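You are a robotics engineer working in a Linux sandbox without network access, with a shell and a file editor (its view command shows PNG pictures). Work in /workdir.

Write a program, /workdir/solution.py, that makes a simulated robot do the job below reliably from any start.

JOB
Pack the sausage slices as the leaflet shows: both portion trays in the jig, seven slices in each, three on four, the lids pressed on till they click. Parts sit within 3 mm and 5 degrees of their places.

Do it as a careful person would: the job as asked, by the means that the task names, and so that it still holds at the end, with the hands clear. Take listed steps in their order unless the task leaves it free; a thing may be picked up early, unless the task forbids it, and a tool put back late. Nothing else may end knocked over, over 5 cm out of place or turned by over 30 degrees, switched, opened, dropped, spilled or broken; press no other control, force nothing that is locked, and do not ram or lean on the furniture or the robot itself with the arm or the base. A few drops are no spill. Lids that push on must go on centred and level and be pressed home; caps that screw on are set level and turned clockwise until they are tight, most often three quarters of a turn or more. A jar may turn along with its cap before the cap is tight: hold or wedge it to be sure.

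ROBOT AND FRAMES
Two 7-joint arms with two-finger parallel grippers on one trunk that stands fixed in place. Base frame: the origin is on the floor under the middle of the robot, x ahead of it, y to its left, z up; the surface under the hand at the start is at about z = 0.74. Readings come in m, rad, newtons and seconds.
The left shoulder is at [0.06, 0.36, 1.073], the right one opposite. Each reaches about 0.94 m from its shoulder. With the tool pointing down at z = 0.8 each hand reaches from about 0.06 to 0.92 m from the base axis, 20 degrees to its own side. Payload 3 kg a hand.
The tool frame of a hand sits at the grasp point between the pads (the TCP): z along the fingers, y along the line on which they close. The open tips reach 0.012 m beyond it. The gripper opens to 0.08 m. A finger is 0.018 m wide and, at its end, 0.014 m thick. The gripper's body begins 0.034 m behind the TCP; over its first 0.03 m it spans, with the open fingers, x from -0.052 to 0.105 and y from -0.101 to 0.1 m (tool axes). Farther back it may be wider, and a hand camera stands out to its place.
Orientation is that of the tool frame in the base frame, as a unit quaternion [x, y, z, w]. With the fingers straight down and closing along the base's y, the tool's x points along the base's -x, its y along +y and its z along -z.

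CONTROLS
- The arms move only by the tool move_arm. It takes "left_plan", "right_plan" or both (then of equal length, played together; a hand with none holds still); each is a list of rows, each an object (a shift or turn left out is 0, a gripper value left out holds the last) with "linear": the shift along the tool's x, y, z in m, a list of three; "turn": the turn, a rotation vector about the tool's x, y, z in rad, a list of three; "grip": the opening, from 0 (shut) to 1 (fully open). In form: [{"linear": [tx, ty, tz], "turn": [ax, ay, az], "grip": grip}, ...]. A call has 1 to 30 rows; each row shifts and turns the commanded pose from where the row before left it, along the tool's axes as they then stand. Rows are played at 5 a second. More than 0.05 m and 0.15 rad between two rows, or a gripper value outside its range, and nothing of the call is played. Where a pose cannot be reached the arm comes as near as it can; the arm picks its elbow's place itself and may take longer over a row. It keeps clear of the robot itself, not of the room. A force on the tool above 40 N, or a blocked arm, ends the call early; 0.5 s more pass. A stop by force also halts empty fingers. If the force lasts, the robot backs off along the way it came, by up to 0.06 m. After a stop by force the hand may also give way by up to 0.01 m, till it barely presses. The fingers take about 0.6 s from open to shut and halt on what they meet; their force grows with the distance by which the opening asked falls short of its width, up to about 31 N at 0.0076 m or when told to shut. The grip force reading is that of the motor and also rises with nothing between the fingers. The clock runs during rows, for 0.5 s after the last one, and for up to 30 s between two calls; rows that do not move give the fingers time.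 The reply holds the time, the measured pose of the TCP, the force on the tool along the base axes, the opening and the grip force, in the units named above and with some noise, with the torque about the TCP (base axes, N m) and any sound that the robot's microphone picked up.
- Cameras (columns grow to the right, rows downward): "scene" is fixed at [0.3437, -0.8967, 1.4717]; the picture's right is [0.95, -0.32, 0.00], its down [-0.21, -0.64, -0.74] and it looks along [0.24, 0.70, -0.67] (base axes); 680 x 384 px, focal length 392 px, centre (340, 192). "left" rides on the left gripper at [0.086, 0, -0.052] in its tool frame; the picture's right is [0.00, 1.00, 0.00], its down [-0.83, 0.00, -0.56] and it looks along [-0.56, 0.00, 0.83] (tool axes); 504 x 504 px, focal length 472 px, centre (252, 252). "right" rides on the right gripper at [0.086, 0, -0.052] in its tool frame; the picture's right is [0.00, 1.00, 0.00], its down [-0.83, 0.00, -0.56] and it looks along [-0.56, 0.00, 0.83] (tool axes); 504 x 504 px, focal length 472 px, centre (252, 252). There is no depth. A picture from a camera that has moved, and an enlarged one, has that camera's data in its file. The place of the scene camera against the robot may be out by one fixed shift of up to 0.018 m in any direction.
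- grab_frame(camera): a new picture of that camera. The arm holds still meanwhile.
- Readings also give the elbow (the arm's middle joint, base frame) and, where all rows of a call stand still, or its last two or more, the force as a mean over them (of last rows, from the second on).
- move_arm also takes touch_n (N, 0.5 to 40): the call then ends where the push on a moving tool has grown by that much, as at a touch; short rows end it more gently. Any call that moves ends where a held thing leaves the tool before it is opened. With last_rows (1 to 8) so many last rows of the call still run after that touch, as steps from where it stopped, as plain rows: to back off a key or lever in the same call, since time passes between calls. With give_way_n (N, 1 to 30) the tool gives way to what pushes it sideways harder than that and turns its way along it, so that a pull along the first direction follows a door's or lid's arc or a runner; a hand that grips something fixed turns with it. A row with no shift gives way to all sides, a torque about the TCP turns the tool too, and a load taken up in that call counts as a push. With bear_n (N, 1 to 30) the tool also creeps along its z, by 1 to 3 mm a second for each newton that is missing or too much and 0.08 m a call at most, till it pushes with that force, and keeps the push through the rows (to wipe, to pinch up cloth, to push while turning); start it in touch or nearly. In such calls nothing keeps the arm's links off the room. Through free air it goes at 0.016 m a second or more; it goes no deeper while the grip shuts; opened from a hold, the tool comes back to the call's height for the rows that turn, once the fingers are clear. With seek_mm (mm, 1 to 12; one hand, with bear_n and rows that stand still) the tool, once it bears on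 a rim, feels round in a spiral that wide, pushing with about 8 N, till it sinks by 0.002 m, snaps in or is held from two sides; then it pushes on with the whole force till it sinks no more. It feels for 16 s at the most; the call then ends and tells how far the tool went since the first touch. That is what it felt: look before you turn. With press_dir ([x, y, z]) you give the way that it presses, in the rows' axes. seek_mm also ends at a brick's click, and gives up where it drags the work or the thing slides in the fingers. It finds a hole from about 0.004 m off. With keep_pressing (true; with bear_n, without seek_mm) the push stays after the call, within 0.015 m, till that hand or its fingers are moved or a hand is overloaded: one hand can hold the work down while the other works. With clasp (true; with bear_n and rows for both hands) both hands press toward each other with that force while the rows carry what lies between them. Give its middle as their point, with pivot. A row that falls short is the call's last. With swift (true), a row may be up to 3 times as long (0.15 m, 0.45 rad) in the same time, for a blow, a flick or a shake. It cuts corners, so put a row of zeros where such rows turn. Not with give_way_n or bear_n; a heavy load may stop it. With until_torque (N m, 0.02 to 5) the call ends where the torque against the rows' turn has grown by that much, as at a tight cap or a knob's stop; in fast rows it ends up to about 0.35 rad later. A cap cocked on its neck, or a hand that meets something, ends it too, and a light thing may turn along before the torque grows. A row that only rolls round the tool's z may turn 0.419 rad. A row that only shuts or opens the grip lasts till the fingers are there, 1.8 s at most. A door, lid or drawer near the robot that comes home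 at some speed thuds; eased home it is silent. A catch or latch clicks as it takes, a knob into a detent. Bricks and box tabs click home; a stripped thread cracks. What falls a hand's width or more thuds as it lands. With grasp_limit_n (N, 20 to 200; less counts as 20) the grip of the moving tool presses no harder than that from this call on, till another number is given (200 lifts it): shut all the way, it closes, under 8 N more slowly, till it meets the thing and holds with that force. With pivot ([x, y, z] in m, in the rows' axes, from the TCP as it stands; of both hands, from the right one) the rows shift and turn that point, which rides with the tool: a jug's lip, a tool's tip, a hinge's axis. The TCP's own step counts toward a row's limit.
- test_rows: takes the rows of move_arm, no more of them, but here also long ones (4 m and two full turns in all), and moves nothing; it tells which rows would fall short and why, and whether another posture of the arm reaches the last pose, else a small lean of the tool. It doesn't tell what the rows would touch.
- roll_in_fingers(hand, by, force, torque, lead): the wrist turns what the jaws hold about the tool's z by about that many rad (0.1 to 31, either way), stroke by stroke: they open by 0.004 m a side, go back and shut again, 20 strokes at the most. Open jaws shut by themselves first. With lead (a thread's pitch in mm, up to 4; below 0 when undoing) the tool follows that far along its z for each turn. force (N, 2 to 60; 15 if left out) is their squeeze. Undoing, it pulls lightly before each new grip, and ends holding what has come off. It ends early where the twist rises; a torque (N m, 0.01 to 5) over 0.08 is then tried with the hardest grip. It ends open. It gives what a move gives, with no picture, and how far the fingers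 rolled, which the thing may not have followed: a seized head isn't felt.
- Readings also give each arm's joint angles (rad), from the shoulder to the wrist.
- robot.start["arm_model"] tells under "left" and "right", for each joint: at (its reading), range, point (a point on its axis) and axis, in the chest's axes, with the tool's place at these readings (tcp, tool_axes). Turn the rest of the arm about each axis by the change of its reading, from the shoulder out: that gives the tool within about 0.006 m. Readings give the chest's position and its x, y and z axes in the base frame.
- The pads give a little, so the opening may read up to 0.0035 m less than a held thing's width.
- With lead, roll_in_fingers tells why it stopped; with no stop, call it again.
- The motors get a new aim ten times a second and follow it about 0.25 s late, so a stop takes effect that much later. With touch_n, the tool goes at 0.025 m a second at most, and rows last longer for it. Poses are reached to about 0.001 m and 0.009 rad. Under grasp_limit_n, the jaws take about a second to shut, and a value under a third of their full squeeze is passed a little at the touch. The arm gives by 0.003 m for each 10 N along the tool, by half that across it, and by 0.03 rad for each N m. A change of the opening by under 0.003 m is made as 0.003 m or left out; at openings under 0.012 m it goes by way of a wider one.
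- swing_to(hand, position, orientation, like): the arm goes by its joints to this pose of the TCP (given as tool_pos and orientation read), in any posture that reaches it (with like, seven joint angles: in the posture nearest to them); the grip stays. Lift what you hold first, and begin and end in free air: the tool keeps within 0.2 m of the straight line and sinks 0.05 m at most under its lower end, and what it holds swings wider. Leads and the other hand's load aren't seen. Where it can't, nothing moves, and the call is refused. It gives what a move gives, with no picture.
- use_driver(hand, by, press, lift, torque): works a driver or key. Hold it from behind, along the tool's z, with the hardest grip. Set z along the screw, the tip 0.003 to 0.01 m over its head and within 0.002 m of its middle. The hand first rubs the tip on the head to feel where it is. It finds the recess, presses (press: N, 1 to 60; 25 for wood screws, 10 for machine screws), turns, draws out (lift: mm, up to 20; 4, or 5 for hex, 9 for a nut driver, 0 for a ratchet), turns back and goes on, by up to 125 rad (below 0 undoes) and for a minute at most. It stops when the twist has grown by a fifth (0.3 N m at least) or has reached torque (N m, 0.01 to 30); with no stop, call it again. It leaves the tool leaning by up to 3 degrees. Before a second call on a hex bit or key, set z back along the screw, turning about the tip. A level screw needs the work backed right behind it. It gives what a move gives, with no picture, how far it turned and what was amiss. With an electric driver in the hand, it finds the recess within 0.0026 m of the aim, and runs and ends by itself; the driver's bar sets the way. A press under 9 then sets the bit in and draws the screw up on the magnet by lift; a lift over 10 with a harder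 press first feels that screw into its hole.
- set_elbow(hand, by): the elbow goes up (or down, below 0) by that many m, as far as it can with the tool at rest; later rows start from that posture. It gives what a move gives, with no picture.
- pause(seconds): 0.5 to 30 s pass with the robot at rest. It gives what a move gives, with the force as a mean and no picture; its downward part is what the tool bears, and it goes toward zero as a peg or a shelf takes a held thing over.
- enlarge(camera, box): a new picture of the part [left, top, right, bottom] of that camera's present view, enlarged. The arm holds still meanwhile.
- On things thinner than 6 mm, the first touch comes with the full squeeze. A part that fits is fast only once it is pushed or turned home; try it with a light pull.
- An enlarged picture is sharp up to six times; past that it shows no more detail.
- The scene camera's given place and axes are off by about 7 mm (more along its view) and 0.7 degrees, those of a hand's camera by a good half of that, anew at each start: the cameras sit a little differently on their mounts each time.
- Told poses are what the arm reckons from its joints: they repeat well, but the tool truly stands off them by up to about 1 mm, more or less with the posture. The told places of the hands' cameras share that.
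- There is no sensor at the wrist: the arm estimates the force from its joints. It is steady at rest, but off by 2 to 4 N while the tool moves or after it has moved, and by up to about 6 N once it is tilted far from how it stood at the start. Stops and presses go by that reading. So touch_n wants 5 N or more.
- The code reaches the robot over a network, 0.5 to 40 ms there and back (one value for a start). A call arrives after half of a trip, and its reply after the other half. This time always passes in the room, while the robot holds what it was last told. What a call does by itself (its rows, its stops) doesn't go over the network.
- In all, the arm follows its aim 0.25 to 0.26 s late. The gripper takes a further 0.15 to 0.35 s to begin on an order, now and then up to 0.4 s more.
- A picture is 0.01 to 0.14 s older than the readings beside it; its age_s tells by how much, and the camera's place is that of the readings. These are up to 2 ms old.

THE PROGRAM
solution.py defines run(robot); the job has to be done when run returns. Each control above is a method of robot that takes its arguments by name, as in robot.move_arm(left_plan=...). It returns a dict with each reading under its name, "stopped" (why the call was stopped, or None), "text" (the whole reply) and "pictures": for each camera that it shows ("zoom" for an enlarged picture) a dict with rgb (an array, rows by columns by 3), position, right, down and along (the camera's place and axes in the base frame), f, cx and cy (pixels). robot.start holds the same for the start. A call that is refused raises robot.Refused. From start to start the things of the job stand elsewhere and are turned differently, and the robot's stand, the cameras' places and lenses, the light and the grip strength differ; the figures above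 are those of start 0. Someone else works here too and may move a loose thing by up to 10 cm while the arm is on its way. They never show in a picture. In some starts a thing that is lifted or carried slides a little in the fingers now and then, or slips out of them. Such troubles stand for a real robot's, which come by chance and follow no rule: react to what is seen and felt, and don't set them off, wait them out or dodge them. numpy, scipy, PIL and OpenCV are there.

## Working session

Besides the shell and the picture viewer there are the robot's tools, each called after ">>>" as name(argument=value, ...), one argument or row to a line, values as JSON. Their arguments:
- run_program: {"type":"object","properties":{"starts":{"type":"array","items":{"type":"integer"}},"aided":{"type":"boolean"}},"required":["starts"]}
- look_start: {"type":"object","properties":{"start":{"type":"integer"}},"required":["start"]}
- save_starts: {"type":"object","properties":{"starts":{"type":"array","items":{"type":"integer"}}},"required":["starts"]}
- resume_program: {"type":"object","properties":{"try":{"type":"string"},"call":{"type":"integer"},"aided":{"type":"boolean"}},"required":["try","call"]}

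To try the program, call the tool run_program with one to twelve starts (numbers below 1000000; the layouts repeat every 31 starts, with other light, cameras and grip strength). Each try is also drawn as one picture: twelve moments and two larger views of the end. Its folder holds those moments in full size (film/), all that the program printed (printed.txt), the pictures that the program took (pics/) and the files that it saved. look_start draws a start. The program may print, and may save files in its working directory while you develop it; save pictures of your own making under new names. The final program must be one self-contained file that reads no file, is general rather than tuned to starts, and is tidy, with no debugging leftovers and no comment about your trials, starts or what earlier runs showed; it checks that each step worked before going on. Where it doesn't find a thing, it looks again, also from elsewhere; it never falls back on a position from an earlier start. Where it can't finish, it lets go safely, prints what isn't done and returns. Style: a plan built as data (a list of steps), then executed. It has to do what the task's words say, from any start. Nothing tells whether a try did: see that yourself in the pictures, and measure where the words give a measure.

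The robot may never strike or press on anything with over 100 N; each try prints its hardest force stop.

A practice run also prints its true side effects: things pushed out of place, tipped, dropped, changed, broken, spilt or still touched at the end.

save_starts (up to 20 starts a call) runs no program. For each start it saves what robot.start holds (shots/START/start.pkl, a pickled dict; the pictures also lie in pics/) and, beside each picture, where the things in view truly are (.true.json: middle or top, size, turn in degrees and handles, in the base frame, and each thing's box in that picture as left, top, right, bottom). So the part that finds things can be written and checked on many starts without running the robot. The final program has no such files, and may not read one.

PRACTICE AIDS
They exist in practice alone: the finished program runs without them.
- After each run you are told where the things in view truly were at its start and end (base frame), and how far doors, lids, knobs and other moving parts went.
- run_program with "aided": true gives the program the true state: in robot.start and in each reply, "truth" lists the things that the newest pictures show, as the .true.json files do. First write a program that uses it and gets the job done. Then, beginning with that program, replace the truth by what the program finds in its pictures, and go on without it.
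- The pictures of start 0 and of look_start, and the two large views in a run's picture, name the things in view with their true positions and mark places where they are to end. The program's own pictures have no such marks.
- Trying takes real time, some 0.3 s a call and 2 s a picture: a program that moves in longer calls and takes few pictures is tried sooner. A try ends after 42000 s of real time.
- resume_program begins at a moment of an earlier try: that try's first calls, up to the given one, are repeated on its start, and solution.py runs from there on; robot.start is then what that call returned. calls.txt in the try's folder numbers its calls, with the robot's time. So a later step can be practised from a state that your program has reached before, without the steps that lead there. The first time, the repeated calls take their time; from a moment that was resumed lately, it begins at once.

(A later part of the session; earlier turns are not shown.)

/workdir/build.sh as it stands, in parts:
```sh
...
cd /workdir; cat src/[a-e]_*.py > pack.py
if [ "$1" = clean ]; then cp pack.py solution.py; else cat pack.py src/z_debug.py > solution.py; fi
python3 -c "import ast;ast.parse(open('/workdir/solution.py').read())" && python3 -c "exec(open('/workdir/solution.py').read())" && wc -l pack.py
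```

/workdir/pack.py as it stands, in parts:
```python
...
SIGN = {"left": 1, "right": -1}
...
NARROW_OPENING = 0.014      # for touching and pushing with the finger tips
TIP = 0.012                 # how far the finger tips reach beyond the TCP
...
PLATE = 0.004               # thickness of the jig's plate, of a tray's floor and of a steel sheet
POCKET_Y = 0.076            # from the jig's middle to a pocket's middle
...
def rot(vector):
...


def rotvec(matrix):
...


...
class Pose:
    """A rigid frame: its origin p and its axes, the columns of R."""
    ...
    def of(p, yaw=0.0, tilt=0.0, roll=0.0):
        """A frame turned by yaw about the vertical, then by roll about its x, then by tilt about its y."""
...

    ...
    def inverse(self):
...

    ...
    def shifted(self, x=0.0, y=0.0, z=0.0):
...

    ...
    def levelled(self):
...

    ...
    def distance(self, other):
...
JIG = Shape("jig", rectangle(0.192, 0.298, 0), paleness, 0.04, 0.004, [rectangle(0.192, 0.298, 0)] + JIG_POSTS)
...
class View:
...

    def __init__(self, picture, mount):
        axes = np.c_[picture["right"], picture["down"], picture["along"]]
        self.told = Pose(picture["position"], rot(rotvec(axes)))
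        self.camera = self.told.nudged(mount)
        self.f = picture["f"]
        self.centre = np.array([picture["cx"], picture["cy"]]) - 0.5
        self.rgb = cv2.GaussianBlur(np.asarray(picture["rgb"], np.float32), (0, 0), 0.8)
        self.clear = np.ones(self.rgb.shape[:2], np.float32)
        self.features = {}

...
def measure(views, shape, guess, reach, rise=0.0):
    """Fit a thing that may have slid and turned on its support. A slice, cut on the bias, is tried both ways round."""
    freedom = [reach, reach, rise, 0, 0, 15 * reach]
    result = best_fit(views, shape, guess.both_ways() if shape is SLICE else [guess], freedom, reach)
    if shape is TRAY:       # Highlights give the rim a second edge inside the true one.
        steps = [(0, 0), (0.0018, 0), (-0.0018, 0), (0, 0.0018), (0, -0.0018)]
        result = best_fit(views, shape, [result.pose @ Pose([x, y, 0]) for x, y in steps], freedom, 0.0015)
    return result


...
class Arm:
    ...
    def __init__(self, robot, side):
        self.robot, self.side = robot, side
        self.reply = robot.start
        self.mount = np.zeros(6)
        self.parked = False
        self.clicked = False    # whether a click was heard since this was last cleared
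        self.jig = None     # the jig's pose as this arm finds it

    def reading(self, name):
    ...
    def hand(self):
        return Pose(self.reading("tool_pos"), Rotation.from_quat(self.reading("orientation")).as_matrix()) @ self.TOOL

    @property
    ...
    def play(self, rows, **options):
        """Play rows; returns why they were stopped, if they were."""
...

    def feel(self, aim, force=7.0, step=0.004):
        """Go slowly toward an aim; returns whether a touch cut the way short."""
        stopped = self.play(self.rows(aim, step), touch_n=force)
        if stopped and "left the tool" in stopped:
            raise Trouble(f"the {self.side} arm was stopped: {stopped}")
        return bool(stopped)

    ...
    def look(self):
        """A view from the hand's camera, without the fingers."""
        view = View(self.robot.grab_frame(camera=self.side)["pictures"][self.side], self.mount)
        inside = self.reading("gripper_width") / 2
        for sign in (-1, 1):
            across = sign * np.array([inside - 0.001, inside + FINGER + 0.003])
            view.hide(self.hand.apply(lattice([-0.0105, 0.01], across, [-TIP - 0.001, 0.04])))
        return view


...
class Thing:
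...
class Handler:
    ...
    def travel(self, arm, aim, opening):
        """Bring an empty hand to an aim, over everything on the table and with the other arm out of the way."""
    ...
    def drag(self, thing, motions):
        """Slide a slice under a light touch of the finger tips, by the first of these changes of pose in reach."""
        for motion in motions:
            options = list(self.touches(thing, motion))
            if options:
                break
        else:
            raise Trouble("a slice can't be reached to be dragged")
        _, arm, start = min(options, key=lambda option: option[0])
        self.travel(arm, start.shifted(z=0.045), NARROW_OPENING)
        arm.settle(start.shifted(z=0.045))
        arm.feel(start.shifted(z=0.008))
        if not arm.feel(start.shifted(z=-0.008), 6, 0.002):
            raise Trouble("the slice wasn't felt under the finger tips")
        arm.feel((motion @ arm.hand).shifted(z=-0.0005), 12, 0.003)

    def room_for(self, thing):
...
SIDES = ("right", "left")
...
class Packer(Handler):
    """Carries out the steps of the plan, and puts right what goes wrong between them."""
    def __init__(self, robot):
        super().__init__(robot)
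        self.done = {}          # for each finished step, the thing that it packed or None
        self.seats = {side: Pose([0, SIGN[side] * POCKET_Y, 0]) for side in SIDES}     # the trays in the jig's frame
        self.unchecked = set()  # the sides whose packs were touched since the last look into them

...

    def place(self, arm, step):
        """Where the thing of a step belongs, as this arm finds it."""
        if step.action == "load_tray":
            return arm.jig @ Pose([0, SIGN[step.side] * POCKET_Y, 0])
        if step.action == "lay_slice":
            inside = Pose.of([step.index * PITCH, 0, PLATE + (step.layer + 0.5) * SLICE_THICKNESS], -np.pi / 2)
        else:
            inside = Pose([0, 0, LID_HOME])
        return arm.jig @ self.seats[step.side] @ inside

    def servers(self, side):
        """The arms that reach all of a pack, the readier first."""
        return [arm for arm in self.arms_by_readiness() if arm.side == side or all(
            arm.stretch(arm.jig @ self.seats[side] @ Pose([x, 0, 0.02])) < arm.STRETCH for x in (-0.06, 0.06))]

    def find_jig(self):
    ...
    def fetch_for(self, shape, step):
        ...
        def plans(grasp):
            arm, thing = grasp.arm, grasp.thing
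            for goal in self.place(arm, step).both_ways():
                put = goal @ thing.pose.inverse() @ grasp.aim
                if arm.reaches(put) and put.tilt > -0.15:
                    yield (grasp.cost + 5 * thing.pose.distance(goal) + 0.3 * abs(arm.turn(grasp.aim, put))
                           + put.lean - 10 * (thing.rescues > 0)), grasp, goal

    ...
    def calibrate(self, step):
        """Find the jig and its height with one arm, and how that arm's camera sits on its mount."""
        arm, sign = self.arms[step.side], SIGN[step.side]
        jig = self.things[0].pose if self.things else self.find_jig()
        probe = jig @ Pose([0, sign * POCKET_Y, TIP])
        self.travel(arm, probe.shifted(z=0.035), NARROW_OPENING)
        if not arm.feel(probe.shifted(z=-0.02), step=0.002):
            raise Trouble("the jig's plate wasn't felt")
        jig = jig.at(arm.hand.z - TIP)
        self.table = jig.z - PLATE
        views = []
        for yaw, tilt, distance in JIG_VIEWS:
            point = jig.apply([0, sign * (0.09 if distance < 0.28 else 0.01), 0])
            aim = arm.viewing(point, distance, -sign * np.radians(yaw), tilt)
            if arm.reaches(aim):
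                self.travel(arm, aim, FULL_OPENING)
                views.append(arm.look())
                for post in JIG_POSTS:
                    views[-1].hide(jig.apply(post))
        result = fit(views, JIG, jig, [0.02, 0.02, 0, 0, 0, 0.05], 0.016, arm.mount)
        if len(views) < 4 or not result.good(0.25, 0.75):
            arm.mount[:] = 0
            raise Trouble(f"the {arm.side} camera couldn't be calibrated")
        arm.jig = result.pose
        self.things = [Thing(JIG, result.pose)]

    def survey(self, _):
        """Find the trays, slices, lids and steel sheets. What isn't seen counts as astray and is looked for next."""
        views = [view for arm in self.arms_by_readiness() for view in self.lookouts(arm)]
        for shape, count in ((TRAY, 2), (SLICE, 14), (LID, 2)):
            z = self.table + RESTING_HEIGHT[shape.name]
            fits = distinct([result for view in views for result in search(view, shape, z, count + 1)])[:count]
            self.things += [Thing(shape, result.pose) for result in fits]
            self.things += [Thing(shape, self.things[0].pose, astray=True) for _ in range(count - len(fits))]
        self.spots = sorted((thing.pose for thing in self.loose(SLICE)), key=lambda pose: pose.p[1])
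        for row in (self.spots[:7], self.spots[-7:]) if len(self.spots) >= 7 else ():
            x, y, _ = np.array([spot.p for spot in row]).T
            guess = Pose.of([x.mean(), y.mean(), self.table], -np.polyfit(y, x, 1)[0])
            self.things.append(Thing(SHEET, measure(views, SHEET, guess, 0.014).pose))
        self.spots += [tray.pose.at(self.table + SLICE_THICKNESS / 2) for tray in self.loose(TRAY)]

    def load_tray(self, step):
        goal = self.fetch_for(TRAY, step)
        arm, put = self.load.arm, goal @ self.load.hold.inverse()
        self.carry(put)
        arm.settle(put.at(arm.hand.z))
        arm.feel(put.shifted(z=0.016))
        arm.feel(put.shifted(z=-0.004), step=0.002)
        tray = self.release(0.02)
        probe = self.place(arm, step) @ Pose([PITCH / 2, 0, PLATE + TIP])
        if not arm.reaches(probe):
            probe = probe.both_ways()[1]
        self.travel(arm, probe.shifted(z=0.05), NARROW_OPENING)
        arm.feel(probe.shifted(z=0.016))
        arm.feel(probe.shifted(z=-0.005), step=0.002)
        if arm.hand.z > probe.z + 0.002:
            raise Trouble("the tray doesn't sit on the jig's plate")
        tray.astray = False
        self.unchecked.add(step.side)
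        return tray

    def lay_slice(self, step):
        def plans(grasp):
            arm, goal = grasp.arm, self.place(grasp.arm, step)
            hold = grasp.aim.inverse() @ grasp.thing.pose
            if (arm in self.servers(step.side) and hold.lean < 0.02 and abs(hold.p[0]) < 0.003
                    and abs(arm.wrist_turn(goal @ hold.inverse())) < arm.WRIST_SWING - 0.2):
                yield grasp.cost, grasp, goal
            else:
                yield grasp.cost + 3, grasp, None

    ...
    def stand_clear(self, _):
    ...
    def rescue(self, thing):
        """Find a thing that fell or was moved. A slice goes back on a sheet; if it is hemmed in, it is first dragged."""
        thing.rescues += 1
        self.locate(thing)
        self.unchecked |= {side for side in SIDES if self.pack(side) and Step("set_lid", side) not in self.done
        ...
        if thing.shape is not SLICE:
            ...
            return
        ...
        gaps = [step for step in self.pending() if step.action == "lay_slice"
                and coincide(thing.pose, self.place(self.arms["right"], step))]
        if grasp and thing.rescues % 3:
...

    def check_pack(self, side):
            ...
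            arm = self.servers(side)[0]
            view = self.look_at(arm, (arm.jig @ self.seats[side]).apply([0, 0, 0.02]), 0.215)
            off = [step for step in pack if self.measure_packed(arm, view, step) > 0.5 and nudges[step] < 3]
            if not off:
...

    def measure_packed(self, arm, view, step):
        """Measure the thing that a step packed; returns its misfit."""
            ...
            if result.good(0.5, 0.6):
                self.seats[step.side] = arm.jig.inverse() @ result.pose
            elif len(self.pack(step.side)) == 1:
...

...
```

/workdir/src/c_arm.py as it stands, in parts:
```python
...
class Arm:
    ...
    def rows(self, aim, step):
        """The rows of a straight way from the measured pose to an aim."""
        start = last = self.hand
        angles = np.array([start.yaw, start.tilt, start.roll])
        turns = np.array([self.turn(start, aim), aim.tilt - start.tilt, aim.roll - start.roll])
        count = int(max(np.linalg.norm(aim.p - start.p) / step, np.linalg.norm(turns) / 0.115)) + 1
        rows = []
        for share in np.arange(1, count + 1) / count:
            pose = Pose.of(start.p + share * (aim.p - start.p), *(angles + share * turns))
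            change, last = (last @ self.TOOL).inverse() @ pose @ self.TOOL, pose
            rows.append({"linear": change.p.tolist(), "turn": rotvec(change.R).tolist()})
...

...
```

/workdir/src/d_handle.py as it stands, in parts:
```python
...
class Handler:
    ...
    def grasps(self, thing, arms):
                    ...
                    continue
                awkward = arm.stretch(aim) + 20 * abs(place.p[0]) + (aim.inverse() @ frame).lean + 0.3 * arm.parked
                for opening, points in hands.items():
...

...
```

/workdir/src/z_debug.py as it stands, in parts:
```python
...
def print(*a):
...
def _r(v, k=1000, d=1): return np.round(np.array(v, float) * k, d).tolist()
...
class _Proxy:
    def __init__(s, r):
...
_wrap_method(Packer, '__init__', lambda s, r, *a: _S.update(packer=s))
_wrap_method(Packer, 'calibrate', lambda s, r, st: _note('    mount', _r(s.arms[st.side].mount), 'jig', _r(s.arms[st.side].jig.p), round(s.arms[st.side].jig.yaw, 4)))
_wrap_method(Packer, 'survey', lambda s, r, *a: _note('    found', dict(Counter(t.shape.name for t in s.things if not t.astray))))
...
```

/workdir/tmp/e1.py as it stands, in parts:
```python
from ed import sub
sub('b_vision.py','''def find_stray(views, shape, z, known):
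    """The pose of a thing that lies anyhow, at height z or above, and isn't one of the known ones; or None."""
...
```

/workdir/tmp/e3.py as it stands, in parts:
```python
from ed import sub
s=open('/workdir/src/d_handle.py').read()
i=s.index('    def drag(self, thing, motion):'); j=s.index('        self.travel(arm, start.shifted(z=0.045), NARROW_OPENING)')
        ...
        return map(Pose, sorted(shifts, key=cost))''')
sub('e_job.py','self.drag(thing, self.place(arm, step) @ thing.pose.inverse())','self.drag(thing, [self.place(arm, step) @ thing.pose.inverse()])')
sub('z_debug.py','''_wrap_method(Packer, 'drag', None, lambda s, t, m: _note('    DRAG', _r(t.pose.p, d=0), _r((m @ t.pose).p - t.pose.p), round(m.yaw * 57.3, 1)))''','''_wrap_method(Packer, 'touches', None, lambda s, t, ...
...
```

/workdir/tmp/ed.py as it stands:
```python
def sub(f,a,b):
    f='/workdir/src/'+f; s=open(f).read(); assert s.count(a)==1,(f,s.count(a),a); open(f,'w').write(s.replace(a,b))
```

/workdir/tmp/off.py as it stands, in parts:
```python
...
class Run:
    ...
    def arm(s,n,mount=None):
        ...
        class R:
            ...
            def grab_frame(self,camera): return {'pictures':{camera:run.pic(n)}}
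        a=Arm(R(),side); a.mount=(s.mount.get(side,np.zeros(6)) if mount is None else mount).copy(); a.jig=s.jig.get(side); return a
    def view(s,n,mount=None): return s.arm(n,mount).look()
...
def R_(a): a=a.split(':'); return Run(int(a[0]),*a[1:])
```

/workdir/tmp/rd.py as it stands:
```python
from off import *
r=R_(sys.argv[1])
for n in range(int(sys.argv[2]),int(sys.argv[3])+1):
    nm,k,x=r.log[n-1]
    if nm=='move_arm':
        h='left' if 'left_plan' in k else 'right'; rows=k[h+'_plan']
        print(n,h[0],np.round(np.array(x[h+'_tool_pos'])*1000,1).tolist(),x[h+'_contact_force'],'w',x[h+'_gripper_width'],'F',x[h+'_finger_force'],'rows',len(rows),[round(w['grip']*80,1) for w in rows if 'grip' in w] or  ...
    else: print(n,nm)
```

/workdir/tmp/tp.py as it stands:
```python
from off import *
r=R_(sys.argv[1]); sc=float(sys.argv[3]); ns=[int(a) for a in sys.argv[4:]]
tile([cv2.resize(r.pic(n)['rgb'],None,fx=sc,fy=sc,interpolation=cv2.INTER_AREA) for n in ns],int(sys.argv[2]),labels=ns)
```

```bash
cd /workdir/tmp && cat > e4.py <<'EOF'
from ed import sub
sub('c_arm.py','''        """The rows of a straight way from the measured pose to an aim."""
        start = last = self.hand
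        angles = np.array([start.yaw, start.tilt, start.roll])
        turns = np.array([self.turn(start, aim), aim.tilt - start.tilt, aim.roll - start.roll])
        count = int(max(np.linalg.norm(aim.p - start.p) / step, np.linalg.norm(turns) / 0.115)) + 1
        rows = []
        for share in np.arange(1, count + 1) / count:
            pose = Pose.of(start.p + share * (aim.p - start.p), *(angles + share * turns))
''','''        """The rows of a way from the measured pose to an aim that is straight for both the TCP and the wrist."""
        start = last = self.hand
        first, final = (rotvec(pose.R @ pose.levelled().R.T) for pose in (start, aim))
        way, lean, turn = aim.p - start.p, final - first, self.turn(start, aim)
        count = int(max(np.linalg.norm(way) / step, (np.linalg.norm(lean) + abs(turn)) / 0.13)) + 1
        rows = []
        for share in np.arange(1, count + 1) / count:
            pose = Pose(start.p + share * way, rot(first + share * lean) @ rot([0, 0, start.yaw + share * turn]))
''')
sub('d_handle.py','(aim.inverse() @ frame).lean + 0.3 * arm.parked','(aim.inverse() @ frame).lean + 0.1 * arm.parked')
EOF
python3 e4.py && cd .. && ./build.sh && cd tmp && python3 notes.py 18:6 100 262 && python3 rd.py 18:6 168 202 && python3 tp.py 18:6 4 0.75 162 164 166 168 176 191 205 541
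```

```text
1236 pack.py
[ 100] measure tray moved [-1,0.6,0] 0.4 seen 1.00 sup 0.88 ERR [-2.7,0.1,-0.2] 0.6 tilt 0/0
[ 100] load_tray left
[ 102] measure tray moved [2.3,-2.1,0] 0.6 seen 1.00 sup 0.85 ERR [0.3,-0.2,1.2] 0.3 tilt 0/0
[ 105] measure tray moved [0,0,0] 0.0 seen 0.28 sup 0.00 no truth
[ 105] PRINT load_tray left: a tray is no longer where it was seen
[ 105] rescue tray
[ 114] stray tray 2s [494,102,738] [19,0,0] ERR [-0.2,-0.6,-2] 0.8 tilt 0/0
[ 123] stray tray 2s [493,102,741] [18,0,0] ERR [-0.6,-1.4,1.2] 0.4 tilt 0/0
[ 123] load_tray left
[ 125] measure tray moved [-0.3,0,0] -0.1 seen 1.00 sup 0.97 ERR [-0.9,-1.4,1.2] 0.3 tilt 0/0
[ 128] measure tray moved [-1.8,-1.4,0] -0.1 seen 0.26 sup 1.00 ERR [-2.6,-2.8,1.2] 0.2 tilt 0/0
[ 128] grasp left [476,154,767] [18,0,0] open 0.028 hold [0,-55,-26]
[ 131] pinch 0.0024 20.9
[ 137] left STOP touch [581,1.9,772] [0.5,0.3,1.7] 0.0024
[ 143] left STOP touch [599.5,-54.4,761] [-0.2,-1.5,1.8] 0.0145
[ 146] measure tray moved [0.9,-0.4,0] -0.1 seen 1.00 sup 0.86 ERR [-0.9,-1.5,1.2] -0.4 tilt 0/0
[ 146] lay_slice right 0 -1.5
[ 149] measure slice moved [3.3,-1.3,0] 0.1 seen 1.00 sup 0.94 ERR [0.7,-1.8,1.2] -0.1 tilt 0/0
[ 151] measure slice moved [-0.2,0.1,0] 0.2 seen 1.00 sup 0.93 ERR [0.5,-1.7,1.2] 0.1 tilt 0/0
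[ 151] grasp right [764,-330,759] [179,0,0] open 0.046 hold [0,0,-9]
[ 155] pinch 0.0306 14.7
[ 157] right STOP TEST DROP left the tool [634,-259.6,803] [1.4,-0.7,0.1] 0.0447
[ 157] PRINT lay_slice right 0 -1.5: the right arm was stopped: TEST DROP left the tool
[ 159] rescue slice
[ 168] stray slice 8s [648,-295,745] [-20,2,10] ERR [0.2,-1.3,-2] -0.3 tilt 11/6
[ 168] DRAG [648,-295,745] [-5.2,-19.3,0] 0
[ 172] right STOP touch [649.3,-296.5,765.7] [-0.1,0.3,0.9] 0.0145
[ 173] rescue slice
[ 182] stray slice 8s [647,-297,746] [-19,2,4] ERR [-0.3,-0.3,-1.1] 0.2 tilt 4/6
[ 182] DRAG [647,-297,746] [0,-20,0] 0
[ 187] right STOP touch [646.8,-297.7,765.5] [-0.5,-0.2,1] 0.0145
[ 188] rescue slice
[ 197] stray slice 6s [646,-301,744] [-16,0,-1] ERR [-0.7,-0.6,-1] -0.3 tilt 2/0
[ 197] DRAG [646,-301,744] [-5.2,-19.3,0] 0
[ 201] right STOP touch [646.3,-301.1,762.2] [1,0.9,0.1] 0.0145
[ 202] rescue slice
[ 211] stray slice 9s [640,-318,746] [-16,0,0] ERR [-0.5,0.1,1.2] 0.0 tilt 0/0
[ 213] grasp right [640,-318,755] [-16,0,0] open 0.042 hold [0,0,-9]
[ 217] pinch 0.0306 14.7
[ 217] set_down
[ 224] measure tray moved [1.6,0.6,0] 0.4 seen 1.00 sup 0.87 ERR [-0.1,0,-0.2] 0.6 tilt 0/0
[ 224] SHIFT tray [-1.6,-0.6,0]
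[ 226] grasp right [582,-260,770] [1,0,0] open 0.028 hold [0,55,-26]
[ 229] pinch 0.0024 20.6
[ 234] measure tray moved [0,1.3,0] 0.1 seen 1.00 sup 0.99 ERR [0.3,-0.3,-0.2] 0.3 tilt 0/0
[ 234] lay_slice right 0 -1.5
[ 236] measure slice moved [0.2,0.3,0] -0.7 seen 1.00 sup 0.94 ERR [-0.2,-1.1,1.2] 0.2 tilt 0/0
[ 238] measure slice moved [0.3,-0.3,0] 0.4 seen 1.00 sup 0.89 ERR [0.1,-1.3,1.2] 0.6 tilt 0/0
[ 238] grasp right [761,-328,759] [178,0,0] open 0.046 hold [0,0,-9]
[ 242] pinch 0.0306 14.6
[ 245] fit slice moved [0.2,-0.8,0] -0.4 seen 0.41 sup 0.72 ERR [0.2,-2.8,1.4] -0.9 tilt 0/1
[ 258] measure tray moved [-1.3,1.4,0] -0.1 seen 0.99 sup 0.88 ERR [-1.1,-0.2,-0.2] 0.1 tilt 0/0
[ 258] best_fit slice moved [-0.1,2.1,0] 3.4 seen 1.00 sup 0.95 ERR [-2,-0.2,-0.2] 0.5 tilt 0/0
[ 258] SHIFT tray [1.3,-1.4,0]
[ 260] grasp right [579,-260,770] [0,0,0] open 0.028 hold [0,55,-26]
168 grab_frame
169 r [647.8, -296.5, 871.5] [1.4, 0.1, -0.6] w 0.0145 F 0.2 rows 13 [14.0]  
170 r [647.7, -295.6, 806.9] [0.8, -0.4, -0.4] w 0.0145 F 0.0 rows 6   
171 r [648.6, -296.0, 769.6] [-0.1, -0.4, -0.1] w 0.0145 F 0.0 rows 10  7.0 
172 r [649.3, -296.5, 765.7] [-0.1, 0.3, 0.9] w 0.0145 F 0.1 rows 8  6 stopped in row 5 (right hand): the force on the tool changed by as muc
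173 r [643.7, -315.0, 764.7] [1.0, 0.9, 0.6] w 0.0145 F 0.1 rows 7  12 
174 r [643.5, -315.9, 871.0] [0.7, -0.6, -1.4] w 0.0145 F 0.1 rows 8   
175 r [656.3, -261.3, 927.0] [0.7, -1.7, 0.0] w 0.0796 F 0.0 rows 7 [80.0]  
176 grab_frame
177 r [651.6, -338.8, 924.2] [-0.1, 1.6, -0.2] w 0.0796 F 0.1 rows 12 [80.0]  
178 grab_frame
179 r [651.3, -251.7, 924.5] [0.9, -0.6, -1.0] w 0.0796 F 0.0 rows 9 [80.0]  
180 grab_frame
181 r [684.2, -270.9, 924.4] [0.4, 0.2, -0.5] w 0.0796 F 0.1 rows 26 [80.0]  
182 grab_frame
183 r [647.4, -297.4, 871.0] [1.2, -0.3, -1.2] w 0.0145 F 0.2 rows 13 [14.0]  
184 r [647.0, -297.0, 807.8] [0.0, 1.1, -0.6] w 0.0145 F 0.1 rows 6   
185 r [646.4, -297.9, 807.9] [-0.2, 1.8, -1.3] w 0.0145 F 0.1 rows 3   
186 r [646.4, -297.9, 770.6] [-0.3, 0.1, 0.2] w 0.0145 F 0.0 rows 10  7.0 
187 r [646.8, -297.7, 765.5] [-0.5, -0.2, 1.0] w 0.0145 F 0.0 rows 8  6 stopped in row 6 (right hand): the force on the tool changed by as muc
188 r [646.0, -317.8, 764.6] [0.0, 1.0, -1.6] w 0.0145 F 0.1 rows 7  12 
189 r [646.3, -317.8, 871.7] [0.4, -0.6, -1.3] w 0.0145 F 0.0 rows 8   
190 r [655.5, -262.9, 926.4] [-0.8, 0.1, -0.7] w 0.0796 F 0.1 rows 7 [80.0]  
191 grab_frame
192 r [649.9, -341.2, 924.3] [0.9, -0.4, -1.9] w 0.0796 F 0.1 rows 12 [80.0]  
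193 grab_frame
194 r [650.3, -253.6, 923.9] [0.0, -0.4, -0.9] w 0.0796 F 0.1 rows 9 [80.0]  
195 grab_frame
196 r [682.4, -272.4, 924.6] [0.7, 0.4, -0.8] w 0.0796 F 0.0 rows 26 [80.0]  
197 grab_frame
198 r [646.8, -300.0, 871.8] [0.7, 1.5, 0.6] w 0.0147 F 0.0 rows 12 [14.0]  
199 r [646.6, -299.8, 806.0] [1.2, -0.1, -0.7] w 0.0147 F 0.0 rows 6   
200 r [646.7, -301.1, 768.4] [0.3, -1.1, -0.2] w 0.0147 F 0.1 rows 10  7.0 
201 r [646.3, -301.1, 762.2] [1.0, 0.9, 0.1] w 0.0145 F 0.1 rows 8  6 stopped in row 6 (right hand): the force on the tool changed by as muc
202 r [640.5, -319.7, 762.0] [1.3, 1.1, 2.9] w 0.0147 F 0.1 rows 7  12 
```

View /workdir/tmp/a.png

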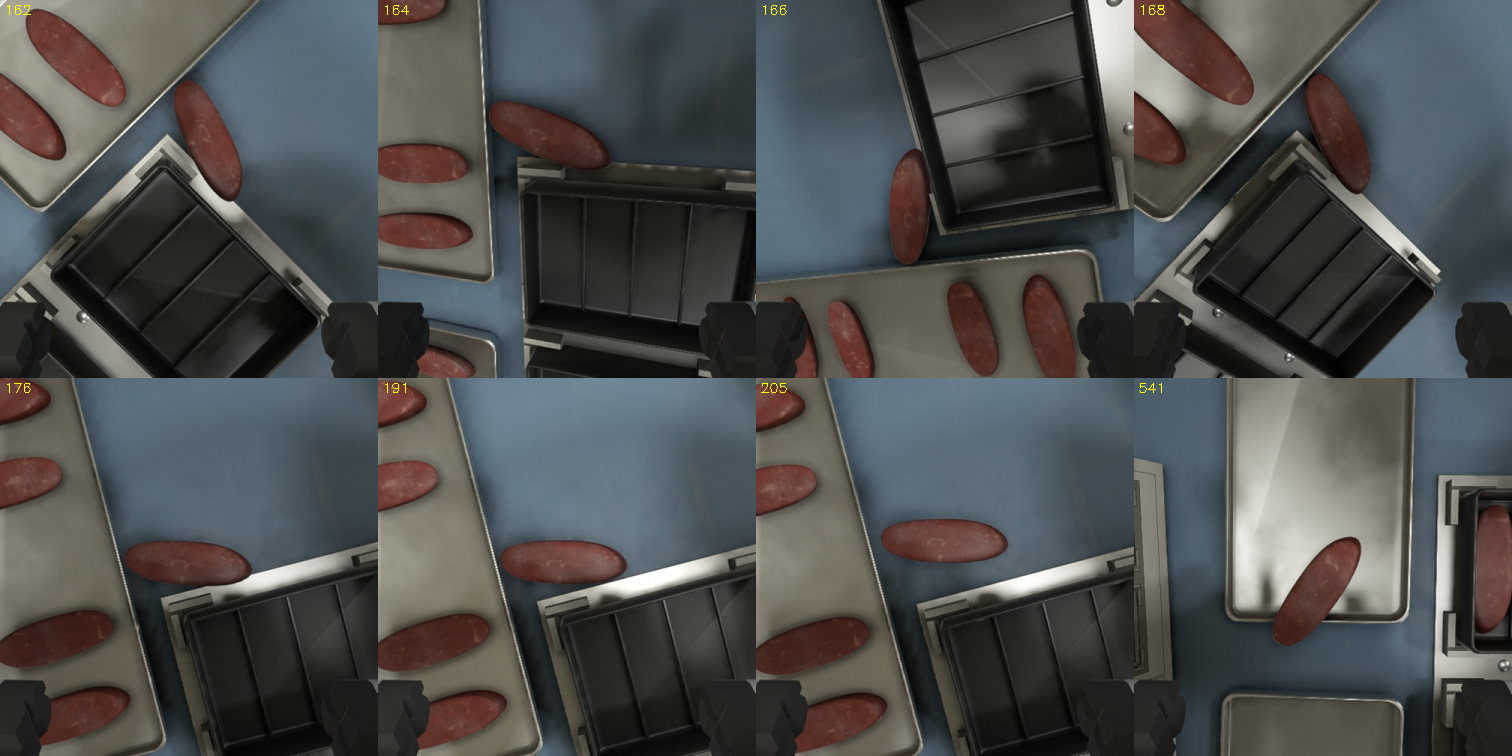

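```bash
cd /workdir/tmp && python3 - <<'EOF'
from off import *
for run in ('10:0','10:2','10:3','10:4','12:0','13:1','13:3','14:2','18:5','18:6'):
    r=R_(run); out=[]
    for n,(nm,k,rep) in enumerate(r.log,1):
        if nm=='move_arm' and rep['stopped'] and 'touch_n' in k and n<150 and rep[('left' if 'left_plan' in k else 'right')+'_gripper_width']>0.01:
            h='left' if 'left_plan' in k else 'right'
            out.append(f"{n}{h[0]} {rep[h+'_tool_pos'][2]*1000:.1f} F{rep[h+'_contact_force'][2]:.1f}")
    print(run,out[:5])
EOF
python3 rd.py 18:6 1 12;  python3 rd.py 18:6 28 36; python3 notes.py 18:6 0 80
```

```text
10:0 ['6r 756.4 F2.3', '30l 756.4 F0.2']
10:2 ['6r 756.4 F0.3', '30l 756.2 F1.3']
10:3 ['6r 756.1 F-0.7', '30l 756.4 F-0.3']
10:4 ['6r 756.3 F-0.2', '30l 757.1 F0.1']
12:0 ['6r 756.4 F1.7', '30l 756.3 F-0.2', '98r 760.4 F1.5', '119r 760.7 F2.1']
13:1 ['6r 756.4 F0.0', '30l 755.7 F-0.2', '123r 760.3 F2.5']
13:3 ['6r 756.3 F-0.7', '30l 756.9 F-2.3']
14:2 ['6r 756.5 F-0.2', '30l 756.1 F0.1', '97r 760.5 F0.5', '118r 760.3 F0.0']
18:5 ['8r 756.3 F0.5', '30l 755.9 F0.7', '119r 760.3 F0.0']
18:6 ['8r 755.8 F0.4', '32l 757.2 F0.8', '97r 759.8 F-0.3', '143l 761.0 F1.8']
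1 l [419.6, 480.0, 1029.8] [-0.1, -1.4, 0.4] w 0.0801 F 0.1 rows 10   
2 r [577.3, -99.9, 1051.4] [-0.6, 1.5, -2.9] w 0.0801 F 0.0 rows 8 [80.0]  
3 grab_frame
4 r [610.2, -132.1, 1030.2] [-1.1, 1.3, -1.7] w 0.0801 F 0.1 rows 4 [80.0]  
5 grab_frame
6 r [581.3, -207.8, 815.2] [0.7, 0.3, -0.8] w 0.0139 F 0.1 rows 8 [14.0]  
7 r [580.8, -207.8, 785.9] [1.6, 0.2, 0.3] w 0.0139 F 0.0 rows 4   
8 r [581.0, -207.3, 755.8] [0.2, -0.9, 0.4] w 0.0139 F 0.0 rows 28  7.0 stopped in row 19 (right hand): the force on the tool changed by as mu
9 r [581.3, -207.8, 814.4] [0.3, -0.1, -0.5] w 0.0139 F 0.0 rows 5   
10 r [612.6, -141.5, 994.2] [-0.9, 0.5, -0.4] w 0.0796 F 0.1 rows 7 [80.0]  
11 grab_frame
12 r [482.7, -142.1, 965.5] [0.5, -0.3, 0.0] w 0.0796 F 0.1 rows 7 [80.0]  
28 grab_frame
29 r [419.2, -480.0, 1028.2] [0.3, -1.3, 0.2] w 0.0796 F 0.0 rows 11   
30 l [578.3, -54.3, 815.2] [-0.7, -1.8, 0.0] w 0.0141 F 0.1 rows 17 [14.0]  
31 l [580.0, -53.1, 790.6] [0.1, 0.2, 0.6] w 0.0141 F 0.1 rows 4   
32 l [580.9, -54.0, 757.2] [0.4, -0.4, 0.8] w 0.0141 F 0.0 rows 28  7.0 stopped in row 20 (left hand): the force on the tool changed by as muc
33 l [580.8, -53.3, 815.9] [0.1, -0.1, 0.0] w 0.0141 F 0.1 rows 5   
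34 l [480.6, -119.0, 967.5] [-0.1, 0.0, 0.8] w 0.0801 F 0.1 rows 7 [80.0]  
35 grab_frame
36 l [569.3, -29.4, 860.6] [1.1, -0.4, 0.3] w 0.0801 F 0.0 rows 9 [80.0]  
[ 0] calibrate right
[ 5] measure jig moved [0.5,0.4,0] 0.1 seen 1.00 sup 1.00 
[ 8] right STOP touch [581,-207.3,755.8] [0.2,-0.9,0.4] 0.0139
[ 28] fit jig moved [-1,2.2,0] 0.4 seen 0.43 sup 0.97 
[ 28] mount [0.2,1.2,-4.1,3.3,5.8,-8.6] jig [580,-129.6,743.8] 0.0031
[ 28] calibrate left
[ 32] left STOP touch [580.9,-54,757.2] [0.4,-0.4,0.8] 0.0141
[ 48] fit jig moved [-0.1,-0.5,0] -0.4 seen 0.47 sup 0.98 
[ 48] mount [-0.9,-2.8,2.3,-9.4,-4.7,3.5] jig [579.9,-130,745.2] 0041
[ 48] survey 
[ 77] measure sheet moved [0.7,0.2,0] -0.3 seen 0.20 sup 0.92 
[ 77] measure sheet moved [-1.5,-0.1,0] -0.7 seen 0.21 sup 0.82 
[ 77] found {'jig': 1,'tray': 2,'slice': 14,'lid': 2,'sheet': 2}
[ 77] load_tray right
[ 79] measure tray moved [1.3,-1,0] -0.1 seen 1.00 sup 0.82 ERR [-1.1,0.1,1.2] 0.2 tilt 0/0
```

```bash
cd /workdir && cat pack.py > solution.py && cat >> solution.py <<'EOF'

def run(robot):
    P = Packer(robot)
    jig = P.find_jig()
    for side in SIDES:
        arm = P.arms[side]; out = []
        for x in (0, 0.03, -0.03):
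            probe = jig @ Pose([x, SIGN[side] * POCKET_Y, TIP])
            P.travel(arm, probe.shifted(z=0.035), NARROW_OPENING)
            arm.feel(probe.shifted(z=-0.02), step=0.002)
            o = [f"{arm.hand.z*1000:.1f}"]
            for d in (0.003, 0.002):
                arm.play(arm.rows(arm.hand.shifted(z=-d), 0.002) + [{}, {}])
                o.append(f"{arm.hand.z*1000:.1f}@{arm.reading('contact_force')[2]:.0f}")
            out.append(' '.join(o))
        print(side[0], ' | '.join(out))
    P.stand_clear(None)
EOF
```

```text
(no output)
```

>>> run_program(
  starts=[6,4,3,1],
  aided=true,
)

```text
start 6: the program ran to its end; ended at 90 s after 49 calls; force stops 0; side effects: none; picture: runs/019_start6/film.png
truly, at the start (base frame, m): portion tray middle [0.438, 0.068, 0.756], turned -72.0 degrees; frozen sausage slice middle [0.784, 0.302, 0.749], turned -4.0 degrees; frozen sausage slice middle [0.776, 0.241, 0.749], turned 174.0 degrees; frozen sausage slice middle [0.782, 0.18, 0.749], turned 1.0 degrees; frozen sausage slice middle [0.779, 0.119, 0.749], turned 180.0 degrees; frozen sausage slice middle [0.775, 0.058, 0.749], turned 2.0 degrees; frozen sausage slice middle [0.778, -0.003, 0.749], turned 174.0 degrees; frozen sausage slice middle [0.775, -0.064, 0.749], turned -6.0 degrees; portion tray middle [0.569, -0.353, 0.756], turned -88.0 degrees; frozen sausage slice middle [0.767, -0.206, 0.749], turned 3.0 degrees; frozen sausage slice middle [0.763, -0.267, 0.749], turned -177.0 degrees; frozen sausage slice middle [0.763, -0.328, 0.749], turned -1.0 degrees; frozen sausage slice middle [0.77, -0.389, 0.749], turned 179.0 degrees; frozen sausage slice middle [0.765, -0.45, 0.749], turned -4.0 degrees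; frozen sausage slice middle [0.768, -0.511, 0.749], turned 180.0 degrees; frozen sausage slice middle [0.761, -0.572, 0.749], turned 2.0 degrees
truly, at the end (base frame, m): portion tray middle [0.438, 0.068, 0.756], turned -72.0 degrees; frozen sausage slice middle [0.784, 0.302, 0.749], turned -4.0 degrees; frozen sausage slice middle [0.776, 0.241, 0.749], turned 174.0 degrees; frozen sausage slice middle [0.782, 0.18, 0.749], turned 1.0 degrees; frozen sausage slice middle [0.779, 0.119, 0.749], turned 180.0 degrees; frozen sausage slice middle [0.775, 0.058, 0.749], turned 2.0 degrees; frozen sausage slice middle [0.778, -0.003, 0.749], turned 174.0 degrees; frozen sausage slice middle [0.775, -0.064, 0.749], turned -6.0 degrees; portion tray middle [0.569, -0.353, 0.756], turned -88.0 degrees; frozen sausage slice middle [0.767, -0.206, 0.749], turned 3.0 degrees; frozen sausage slice middle [0.763, -0.267, 0.749], turned -177.0 degrees; frozen sausage slice middle [0.763, -0.328, 0.749], turned -1.0 degrees; frozen sausage slice middle [0.77, -0.389, 0.749], turned 179.0 degrees; frozen sausage slice middle [0.765, -0.45, 0.749], turned -4.0 degrees; frozen sausage slice middle [0.768, -0.511, 0.749], turned 180.0 degrees; frozen sausage slice middle [0.761, -0.572, 0.749], turned 2.0 degrees
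r 755.8 755.7@7 755.7@12 | 755.8 755.8@8 755.8@12 | 755.7 755.6@8 755.6@13
l 757.3 757.3@6 757.3@10 | 757.2 757.2@7 757.2@10 | 757.3 757.2@7 757.2@12

start 4: the program ran to its end; ended at 92 s after 49 calls; force stops 0; side effects: none; picture: runs/019_start4/film.png
truly, at the start (base frame, m): portion tray middle [0.505, 0.122, 0.756], turned -79.0 degrees; frozen sausage slice middle [0.781, 0.289, 0.749], turned -1.0 degrees; frozen sausage slice middle [0.776, 0.227, 0.749], turned 177.0 degrees; frozen sausage slice middle [0.786, 0.167, 0.749], turned 4.0 degrees; frozen sausage slice middle [0.786, 0.106, 0.749], turned -177.0 degrees; frozen sausage slice middle [0.785, 0.045, 0.749], turned 5.0 degrees; frozen sausage slice middle [0.79, -0.016, 0.749], turned 177.0 degrees; frozen sausage slice middle [0.791, -0.077, 0.749], turned -3.0 degrees; portion tray middle [0.522, -0.38, 0.756], turned -84.0 degrees; frozen sausage slice middle [0.771, -0.178, 0.749], turned 4.0 degrees; frozen sausage slice middle [0.767, -0.239, 0.749], turned -176.0 degrees; frozen sausage slice middle [0.768, -0.3, 0.749], turned -1.0 degrees; frozen sausage slice middle [0.776, -0.361, 0.749], turned 179.0 degrees; frozen sausage slice middle [0.771, -0.422, 0.749], turned -4.0 degrees; frozen sausage slice middle [0.775, -0.483, 0.749], turned -180.0 degrees; frozen sausage slice middle [0.769, -0.544, 0.749], turned 2.0 degrees
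truly, at the end (base frame, m): portion tray middle [0.505, 0.122, 0.756], turned -79.0 degrees; frozen sausage slice middle [0.781, 0.289, 0.749], turned -1.0 degrees; frozen sausage slice middle [0.776, 0.227, 0.749], turned 177.0 degrees; frozen sausage slice middle [0.786, 0.167, 0.749], turned 4.0 degrees; frozen sausage slice middle [0.786, 0.106, 0.749], turned -177.0 degrees; frozen sausage slice middle [0.785, 0.045, 0.749], turned 5.0 degrees; frozen sausage slice middle [0.79, -0.016, 0.749], turned 177.0 degrees; frozen sausage slice middle [0.791, -0.077, 0.749], turned -3.0 degrees; portion tray middle [0.522, -0.38, 0.756], turned -84.0 degrees; frozen sausage slice middle [0.771, -0.178, 0.749], turned 4.0 degrees; frozen sausage slice middle [0.767, -0.239, 0.749], turned -176.0 degrees; frozen sausage slice middle [0.768, -0.3, 0.749], turned -1.0 degrees; frozen sausage slice middle [0.776, -0.361, 0.749], turned 179.0 degrees; frozen sausage slice middle [0.771, -0.422, 0.749], turned -4.0 degrees; frozen sausage slice middle [0.775, -0.483, 0.749], turned -180.0 degrees; frozen sausage slice middle [0.769, -0.544, 0.749], turned 2.0 degrees
r 756.3 756.3@5 756.3@10 | 756.4 756.3@6 756.3@10 | 756.4 756.4@6 756.3@11
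l 757.0 757.0@6 757.0@10 | 757.1 757.1@6 757.1@10 | 756.8 756.8@7 756.8@11

start 3: the program ran to its end; ended at 89 s after 49 calls; force stops 0; side effects: none; picture: runs/019_start3/film.png
truly, at the start (base frame, m): portion tray middle [0.505, 0.132, 0.756], turned -96.0 degrees; frozen sausage slice middle [0.775, 0.304, 0.749], turned -3.0 degrees; frozen sausage slice middle [0.768, 0.244, 0.749], turned 175.0 degrees; frozen sausage slice middle [0.775, 0.182, 0.749], turned 2.0 degrees; frozen sausage slice middle [0.773, 0.122, 0.749], turned -179.0 degrees; frozen sausage slice middle [0.77, 0.06, 0.749], turned 3.0 degrees; frozen sausage slice middle [0.774, -0.001, 0.749], turned 175.0 degrees; frozen sausage slice middle [0.772, -0.062, 0.749], turned -5.0 degrees; portion tray middle [0.542, -0.369, 0.756], turned -87.0 degrees; frozen sausage slice middle [0.763, -0.203, 0.749], turned 6.0 degrees; frozen sausage slice middle [0.762, -0.264, 0.749], turned -174.0 degrees; frozen sausage slice middle [0.765, -0.325, 0.749], turned 1.0 degrees; frozen sausage slice middle [0.774, -0.386, 0.749], turned -179.0 degrees; frozen sausage slice middle [0.772, -0.447, 0.749], turned -2.0 degrees; frozen sausage slice middle [0.777, -0.508, 0.749], turned -178.0 degrees; frozen sausage slice middle [0.773, -0.569, 0.749], turned 4.0 degrees
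truly, at the end (base frame, m): portion tray middle [0.505, 0.132, 0.756], turned -96.0 degrees; frozen sausage slice middle [0.775, 0.304, 0.749], turned -3.0 degrees; frozen sausage slice middle [0.768, 0.244, 0.749], turned 175.0 degrees; frozen sausage slice middle [0.775, 0.182, 0.749], turned 2.0 degrees; frozen sausage slice middle [0.773, 0.122, 0.749], turned -179.0 degrees; frozen sausage slice middle [0.77, 0.06, 0.749], turned 3.0 degrees; frozen sausage slice middle [0.774, -0.001, 0.749], turned 175.0 degrees; frozen sausage slice middle [0.772, -0.062, 0.749], turned -5.0 degrees; portion tray middle [0.542, -0.369, 0.756], turned -87.0 degrees; frozen sausage slice middle [0.763, -0.203, 0.749], turned 6.0 degrees; frozen sausage slice middle [0.762, -0.264, 0.749], turned -174.0 degrees; frozen sausage slice middle [0.765, -0.325, 0.749], turned 1.0 degrees; frozen sausage slice middle [0.774, -0.386, 0.749], turned -179.0 degrees; frozen sausage slice middle [0.772, -0.447, 0.749], turned -2.0 degrees; frozen sausage slice middle [0.777, -0.508, 0.749], turned -178.0 degrees; frozen sausage slice middle [0.773, -0.569, 0.749], turned 4.0 degrees
r 756.2 756.1@7 756.1@12 | 756.2 756.2@8 756.2@12 | 756.2 756.2@8 756.2@14
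l 756.5 756.5@5 756.5@9 | 756.6 756.5@6 756.5@10 | 756.9 756.7@5 756.7@9

start 1: the program ran to its end; ended at 95 s after 49 calls; force stops 0; side effects: none; picture: runs/019_start1/film.png
truly, at the start (base frame, m): portion tray middle [0.648, 0.11, 0.756], turned -85.0 degrees; frozen sausage slice middle [0.828, 0.316, 0.749], turned -3.0 degrees; frozen sausage slice middle [0.821, 0.255, 0.749], turned 175.0 degrees; frozen sausage slice middle [0.828, 0.194, 0.749], turned 2.0 degrees; frozen sausage slice middle [0.826, 0.133, 0.749], turned -179.0 degrees; frozen sausage slice middle [0.823, 0.072, 0.749], turned 3.0 degrees; frozen sausage slice middle [0.826, 0.011, 0.749], turned 175.0 degrees; frozen sausage slice middle [0.825, -0.05, 0.749], turned -5.0 degrees; portion tray middle [0.6, -0.44, 0.756], turned 87.0 degrees; frozen sausage slice middle [0.83, -0.167, 0.749], turned 3.0 degrees; frozen sausage slice middle [0.826, -0.228, 0.749], turned -177.0 degrees; frozen sausage slice middle [0.826, -0.289, 0.749], turned -2.0 degrees; frozen sausage slice middle [0.832, -0.35, 0.749], turned 178.0 degrees; frozen sausage slice middle [0.826, -0.411, 0.749], turned -5.0 degrees; frozen sausage slice middle [0.829, -0.472, 0.749], turned 179.0 degrees; frozen sausage slice middle [0.821, -0.533, 0.749], turned 1.0 degrees
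truly, at the end (base frame, m): portion tray middle [0.648, 0.11, 0.756], turned -85.0 degrees; frozen sausage slice middle [0.828, 0.316, 0.749], turned -3.0 degrees; frozen sausage slice middle [0.821, 0.255, 0.749], turned 175.0 degrees; frozen sausage slice middle [0.828, 0.194, 0.749], turned 2.0 degrees; frozen sausage slice middle [0.826, 0.133, 0.749], turned -179.0 degrees; frozen sausage slice middle [0.823, 0.072, 0.749], turned 3.0 degrees; frozen sausage slice middle [0.826, 0.011, 0.749], turned 175.0 degrees; frozen sausage slice middle [0.825, -0.05, 0.749], turned -5.0 degrees; portion tray middle [0.6, -0.44, 0.756], turned 87.0 degrees; frozen sausage slice middle [0.83, -0.167, 0.749], turned 3.0 degrees; frozen sausage slice middle [0.826, -0.228, 0.749], turned -177.0 degrees; frozen sausage slice middle [0.826, -0.289, 0.749], turned -2.0 degrees; frozen sausage slice middle [0.832, -0.35, 0.749], turned 178.0 degrees; frozen sausage slice middle [0.826, -0.411, 0.749], turned -5.0 degrees; frozen sausage slice middle [0.829, -0.472, 0.749], turned 179.0 degrees; frozen sausage slice middle [0.821, -0.533, 0.749], turned 1.0 degrees
r 756.4 756.3@7 756.3@11 | 756.2 756.1@7 756.1@11 | 756.4 756.3@9 756.3@14
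l 755.9 755.8@7 755.8@11 | 755.9 755.8@4 755.8@8 | 755.9 755.9@5 755.9@9
```

```bash
cd /workdir/tmp && cat > e5.py <<'EOF'
from ed import sub
import re
sub('b_vision.py','''    def __init__(self, picture, mount):
        axes = np.c_[picture["right"], picture["down"], picture["along"]]
        self.told = Pose(picture["position"], rot(rotvec(axes)))''','''    def __init__(self, picture, base, mount):
        axes = np.c_[picture["right"], picture["down"], picture["along"]]
        self.told = base @ Pose(picture["position"], rot(rotvec(axes)))''')
sub('c_arm.py','''        self.mount = np.zeros(6)
        self.parked = False
        self.clicked = False    # whether a click was heard since this was last cleared
        self.jig = None     # the jig's pose as this arm finds it
''','''        self.base = Pose([0, 0, 0])     # turns this arm's own reckoning into the one that both arms share
        self.mount = np.zeros(6)        # how the camera sits off its told pose
        self.parked = False
        self.clicked = False            # whether a click was heard since this was last cleared
''')
sub('c_arm.py','''        return Pose(self.reading("tool_pos"), Rotation.from_quat(self.reading("orientation")).as_matrix()) @ self.TOOL
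''','''        axes = Rotation.from_quat(self.reading("orientation")).as_matrix()
        return self.base @ Pose(self.reading("tool_pos"), axes) @ self.TOOL
''')
sub('c_arm.py','["pictures"][self.side], self.mount)','["pictures"][self.side], self.base, self.mount)')
sub('c_arm.py','''    def feel(self, aim, force=7.0, step=0.004):
        """Go slowly toward an aim; returns whether a touch cut the way short."""
        stopped = self.play(self.rows(aim, step), touch_n=force)''','''    def feel(self, aim, force=7.0, step=0.004, **options):
        """Go slowly toward an aim; returns whether a touch cut the way short."""
        stopped = self.play(self.rows(aim, step), touch_n=force, **options)''')
sub('d_handle.py','''        arm.feel((motion @ arm.hand).shifted(z=-0.0005), 12, 0.003)
''','''        end = (motion @ arm.hand).shifted(z=-0.0005)
        arm.feel(end, 12, 0.003, **({"bear_n": 4} if end.distance(arm.hand) > 0.012 else {}))
''')
sub('e_job.py','''        self.done = {}          # for each''','''        self.jig = None
        self.done = {}          # for each''')
sub('e_job.py','''    def place(self, arm, step):
        """Where the thing of a step belongs, as this arm finds it."""
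        if step.action == "load_tray":
            return arm.jig @''','''    def place(self, step):
        """Where the thing of a step belongs."""
        if step.action == "load_tray":
            return self.jig @''')
sub('e_job.py','''        self.seats = {side: Pose([0, SIGN[side] * POCKET_Y, 0]) for side in SIDES}     # the trays in the jig's frame
''','''        self.seats = {}         # for each side, the pose of the tray in its pocket
''')
sub('e_job.py','''        tray.astray = False
        self.unchecked.add(step.side)''','''        tray.astray, self.seats[step.side] = False, goal
        self.unchecked.add(step.side)''')
s=open('/workdir/src/e_job.py').read()
s=s.replace("tray.astray, self.seats[step.side] = False, goal","tray.astray, self.seats[step.side] = False, self.place(step)")
s=s.replace('(arm.jig @ self.seats[side])','self.seats[side]').replace('arm.jig @ self.seats','self.seats').replace('arm.jig.inverse() @ result.pose','result.pose')
s=s.replace('self.place(arm, ','self.place(').replace('self.place(grasp.arm, ','self.place(').replace('self.place(self.arms["right"], ','self.place(')
s=s.replace('self.measure_packed(arm, view, step)','self.measure_packed(view, step)').replace('def measure_packed(self, arm, view, step)','def measure_packed(self, view, step)')
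open('/workdir/src/e_job.py','w').write(s)
sub('e_job.py','''        jig = self.things[0].pose if self.things else self.find_jig()
''','''        jig = self.jig or self.find_jig()
''')
sub('e_job.py','''        self.table = jig.z - PLATE
        views = []''','''        views = []''')
sub('e_job.py','''        arm.jig = result.pose
        self.things = [Thing(JIG, result.pose)]
''','''        self.jig = self.jig or result.pose
        arm.base = self.jig @ result.pose.inverse()
        self.table, self.things = self.jig.z - PLATE, [Thing(JIG, self.jig)]
''')
sub('e_job.py','Thing(shape, self.things[0].pose, astray=True)','Thing(shape, self.jig, astray=True)')
sub('z_debug.py',"'jig', _r(s.arms[st.side].jig.p), round(s.arms[st.side].jig.yaw, 4)))","'jig', _r((s.arms[st.side].base.inverse() @ s.jig).p, d=2), round((s.arms[st.side].base.inverse() @ s.jig).yaw, 5)))")
s=open('/workdir/tmp/off.py').read()
s=s.replace("a.jig=s.jig.get(side); return a","a.base=s.jig['right']@s.jig[side].inverse() if side in s.jig else a.base; return a")
open('/workdir/tmp/off.py','w').write(s)
EOF
python3 e5.py && cd .. && ./build.sh && grep -n "arm.jig\|\.jig" pack.py
```

```text
1239 pack.py
887:        self.jig = None
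905:            return self.jig @ Pose([0, SIGN[step.side] * POCKET_Y, 0])
972:        jig = self.jig or self.find_jig()
991:        self.jig = self.jig or result.pose
992:        arm.base = self.jig @ result.pose.inverse()
993:        self.table, self.things = self.jig.z - PLATE, [Thing(JIG, self.jig)]
1002:            self.things += [Thing(shape, self.jig, astray=True) for _ in range(count - len(fits))]
```

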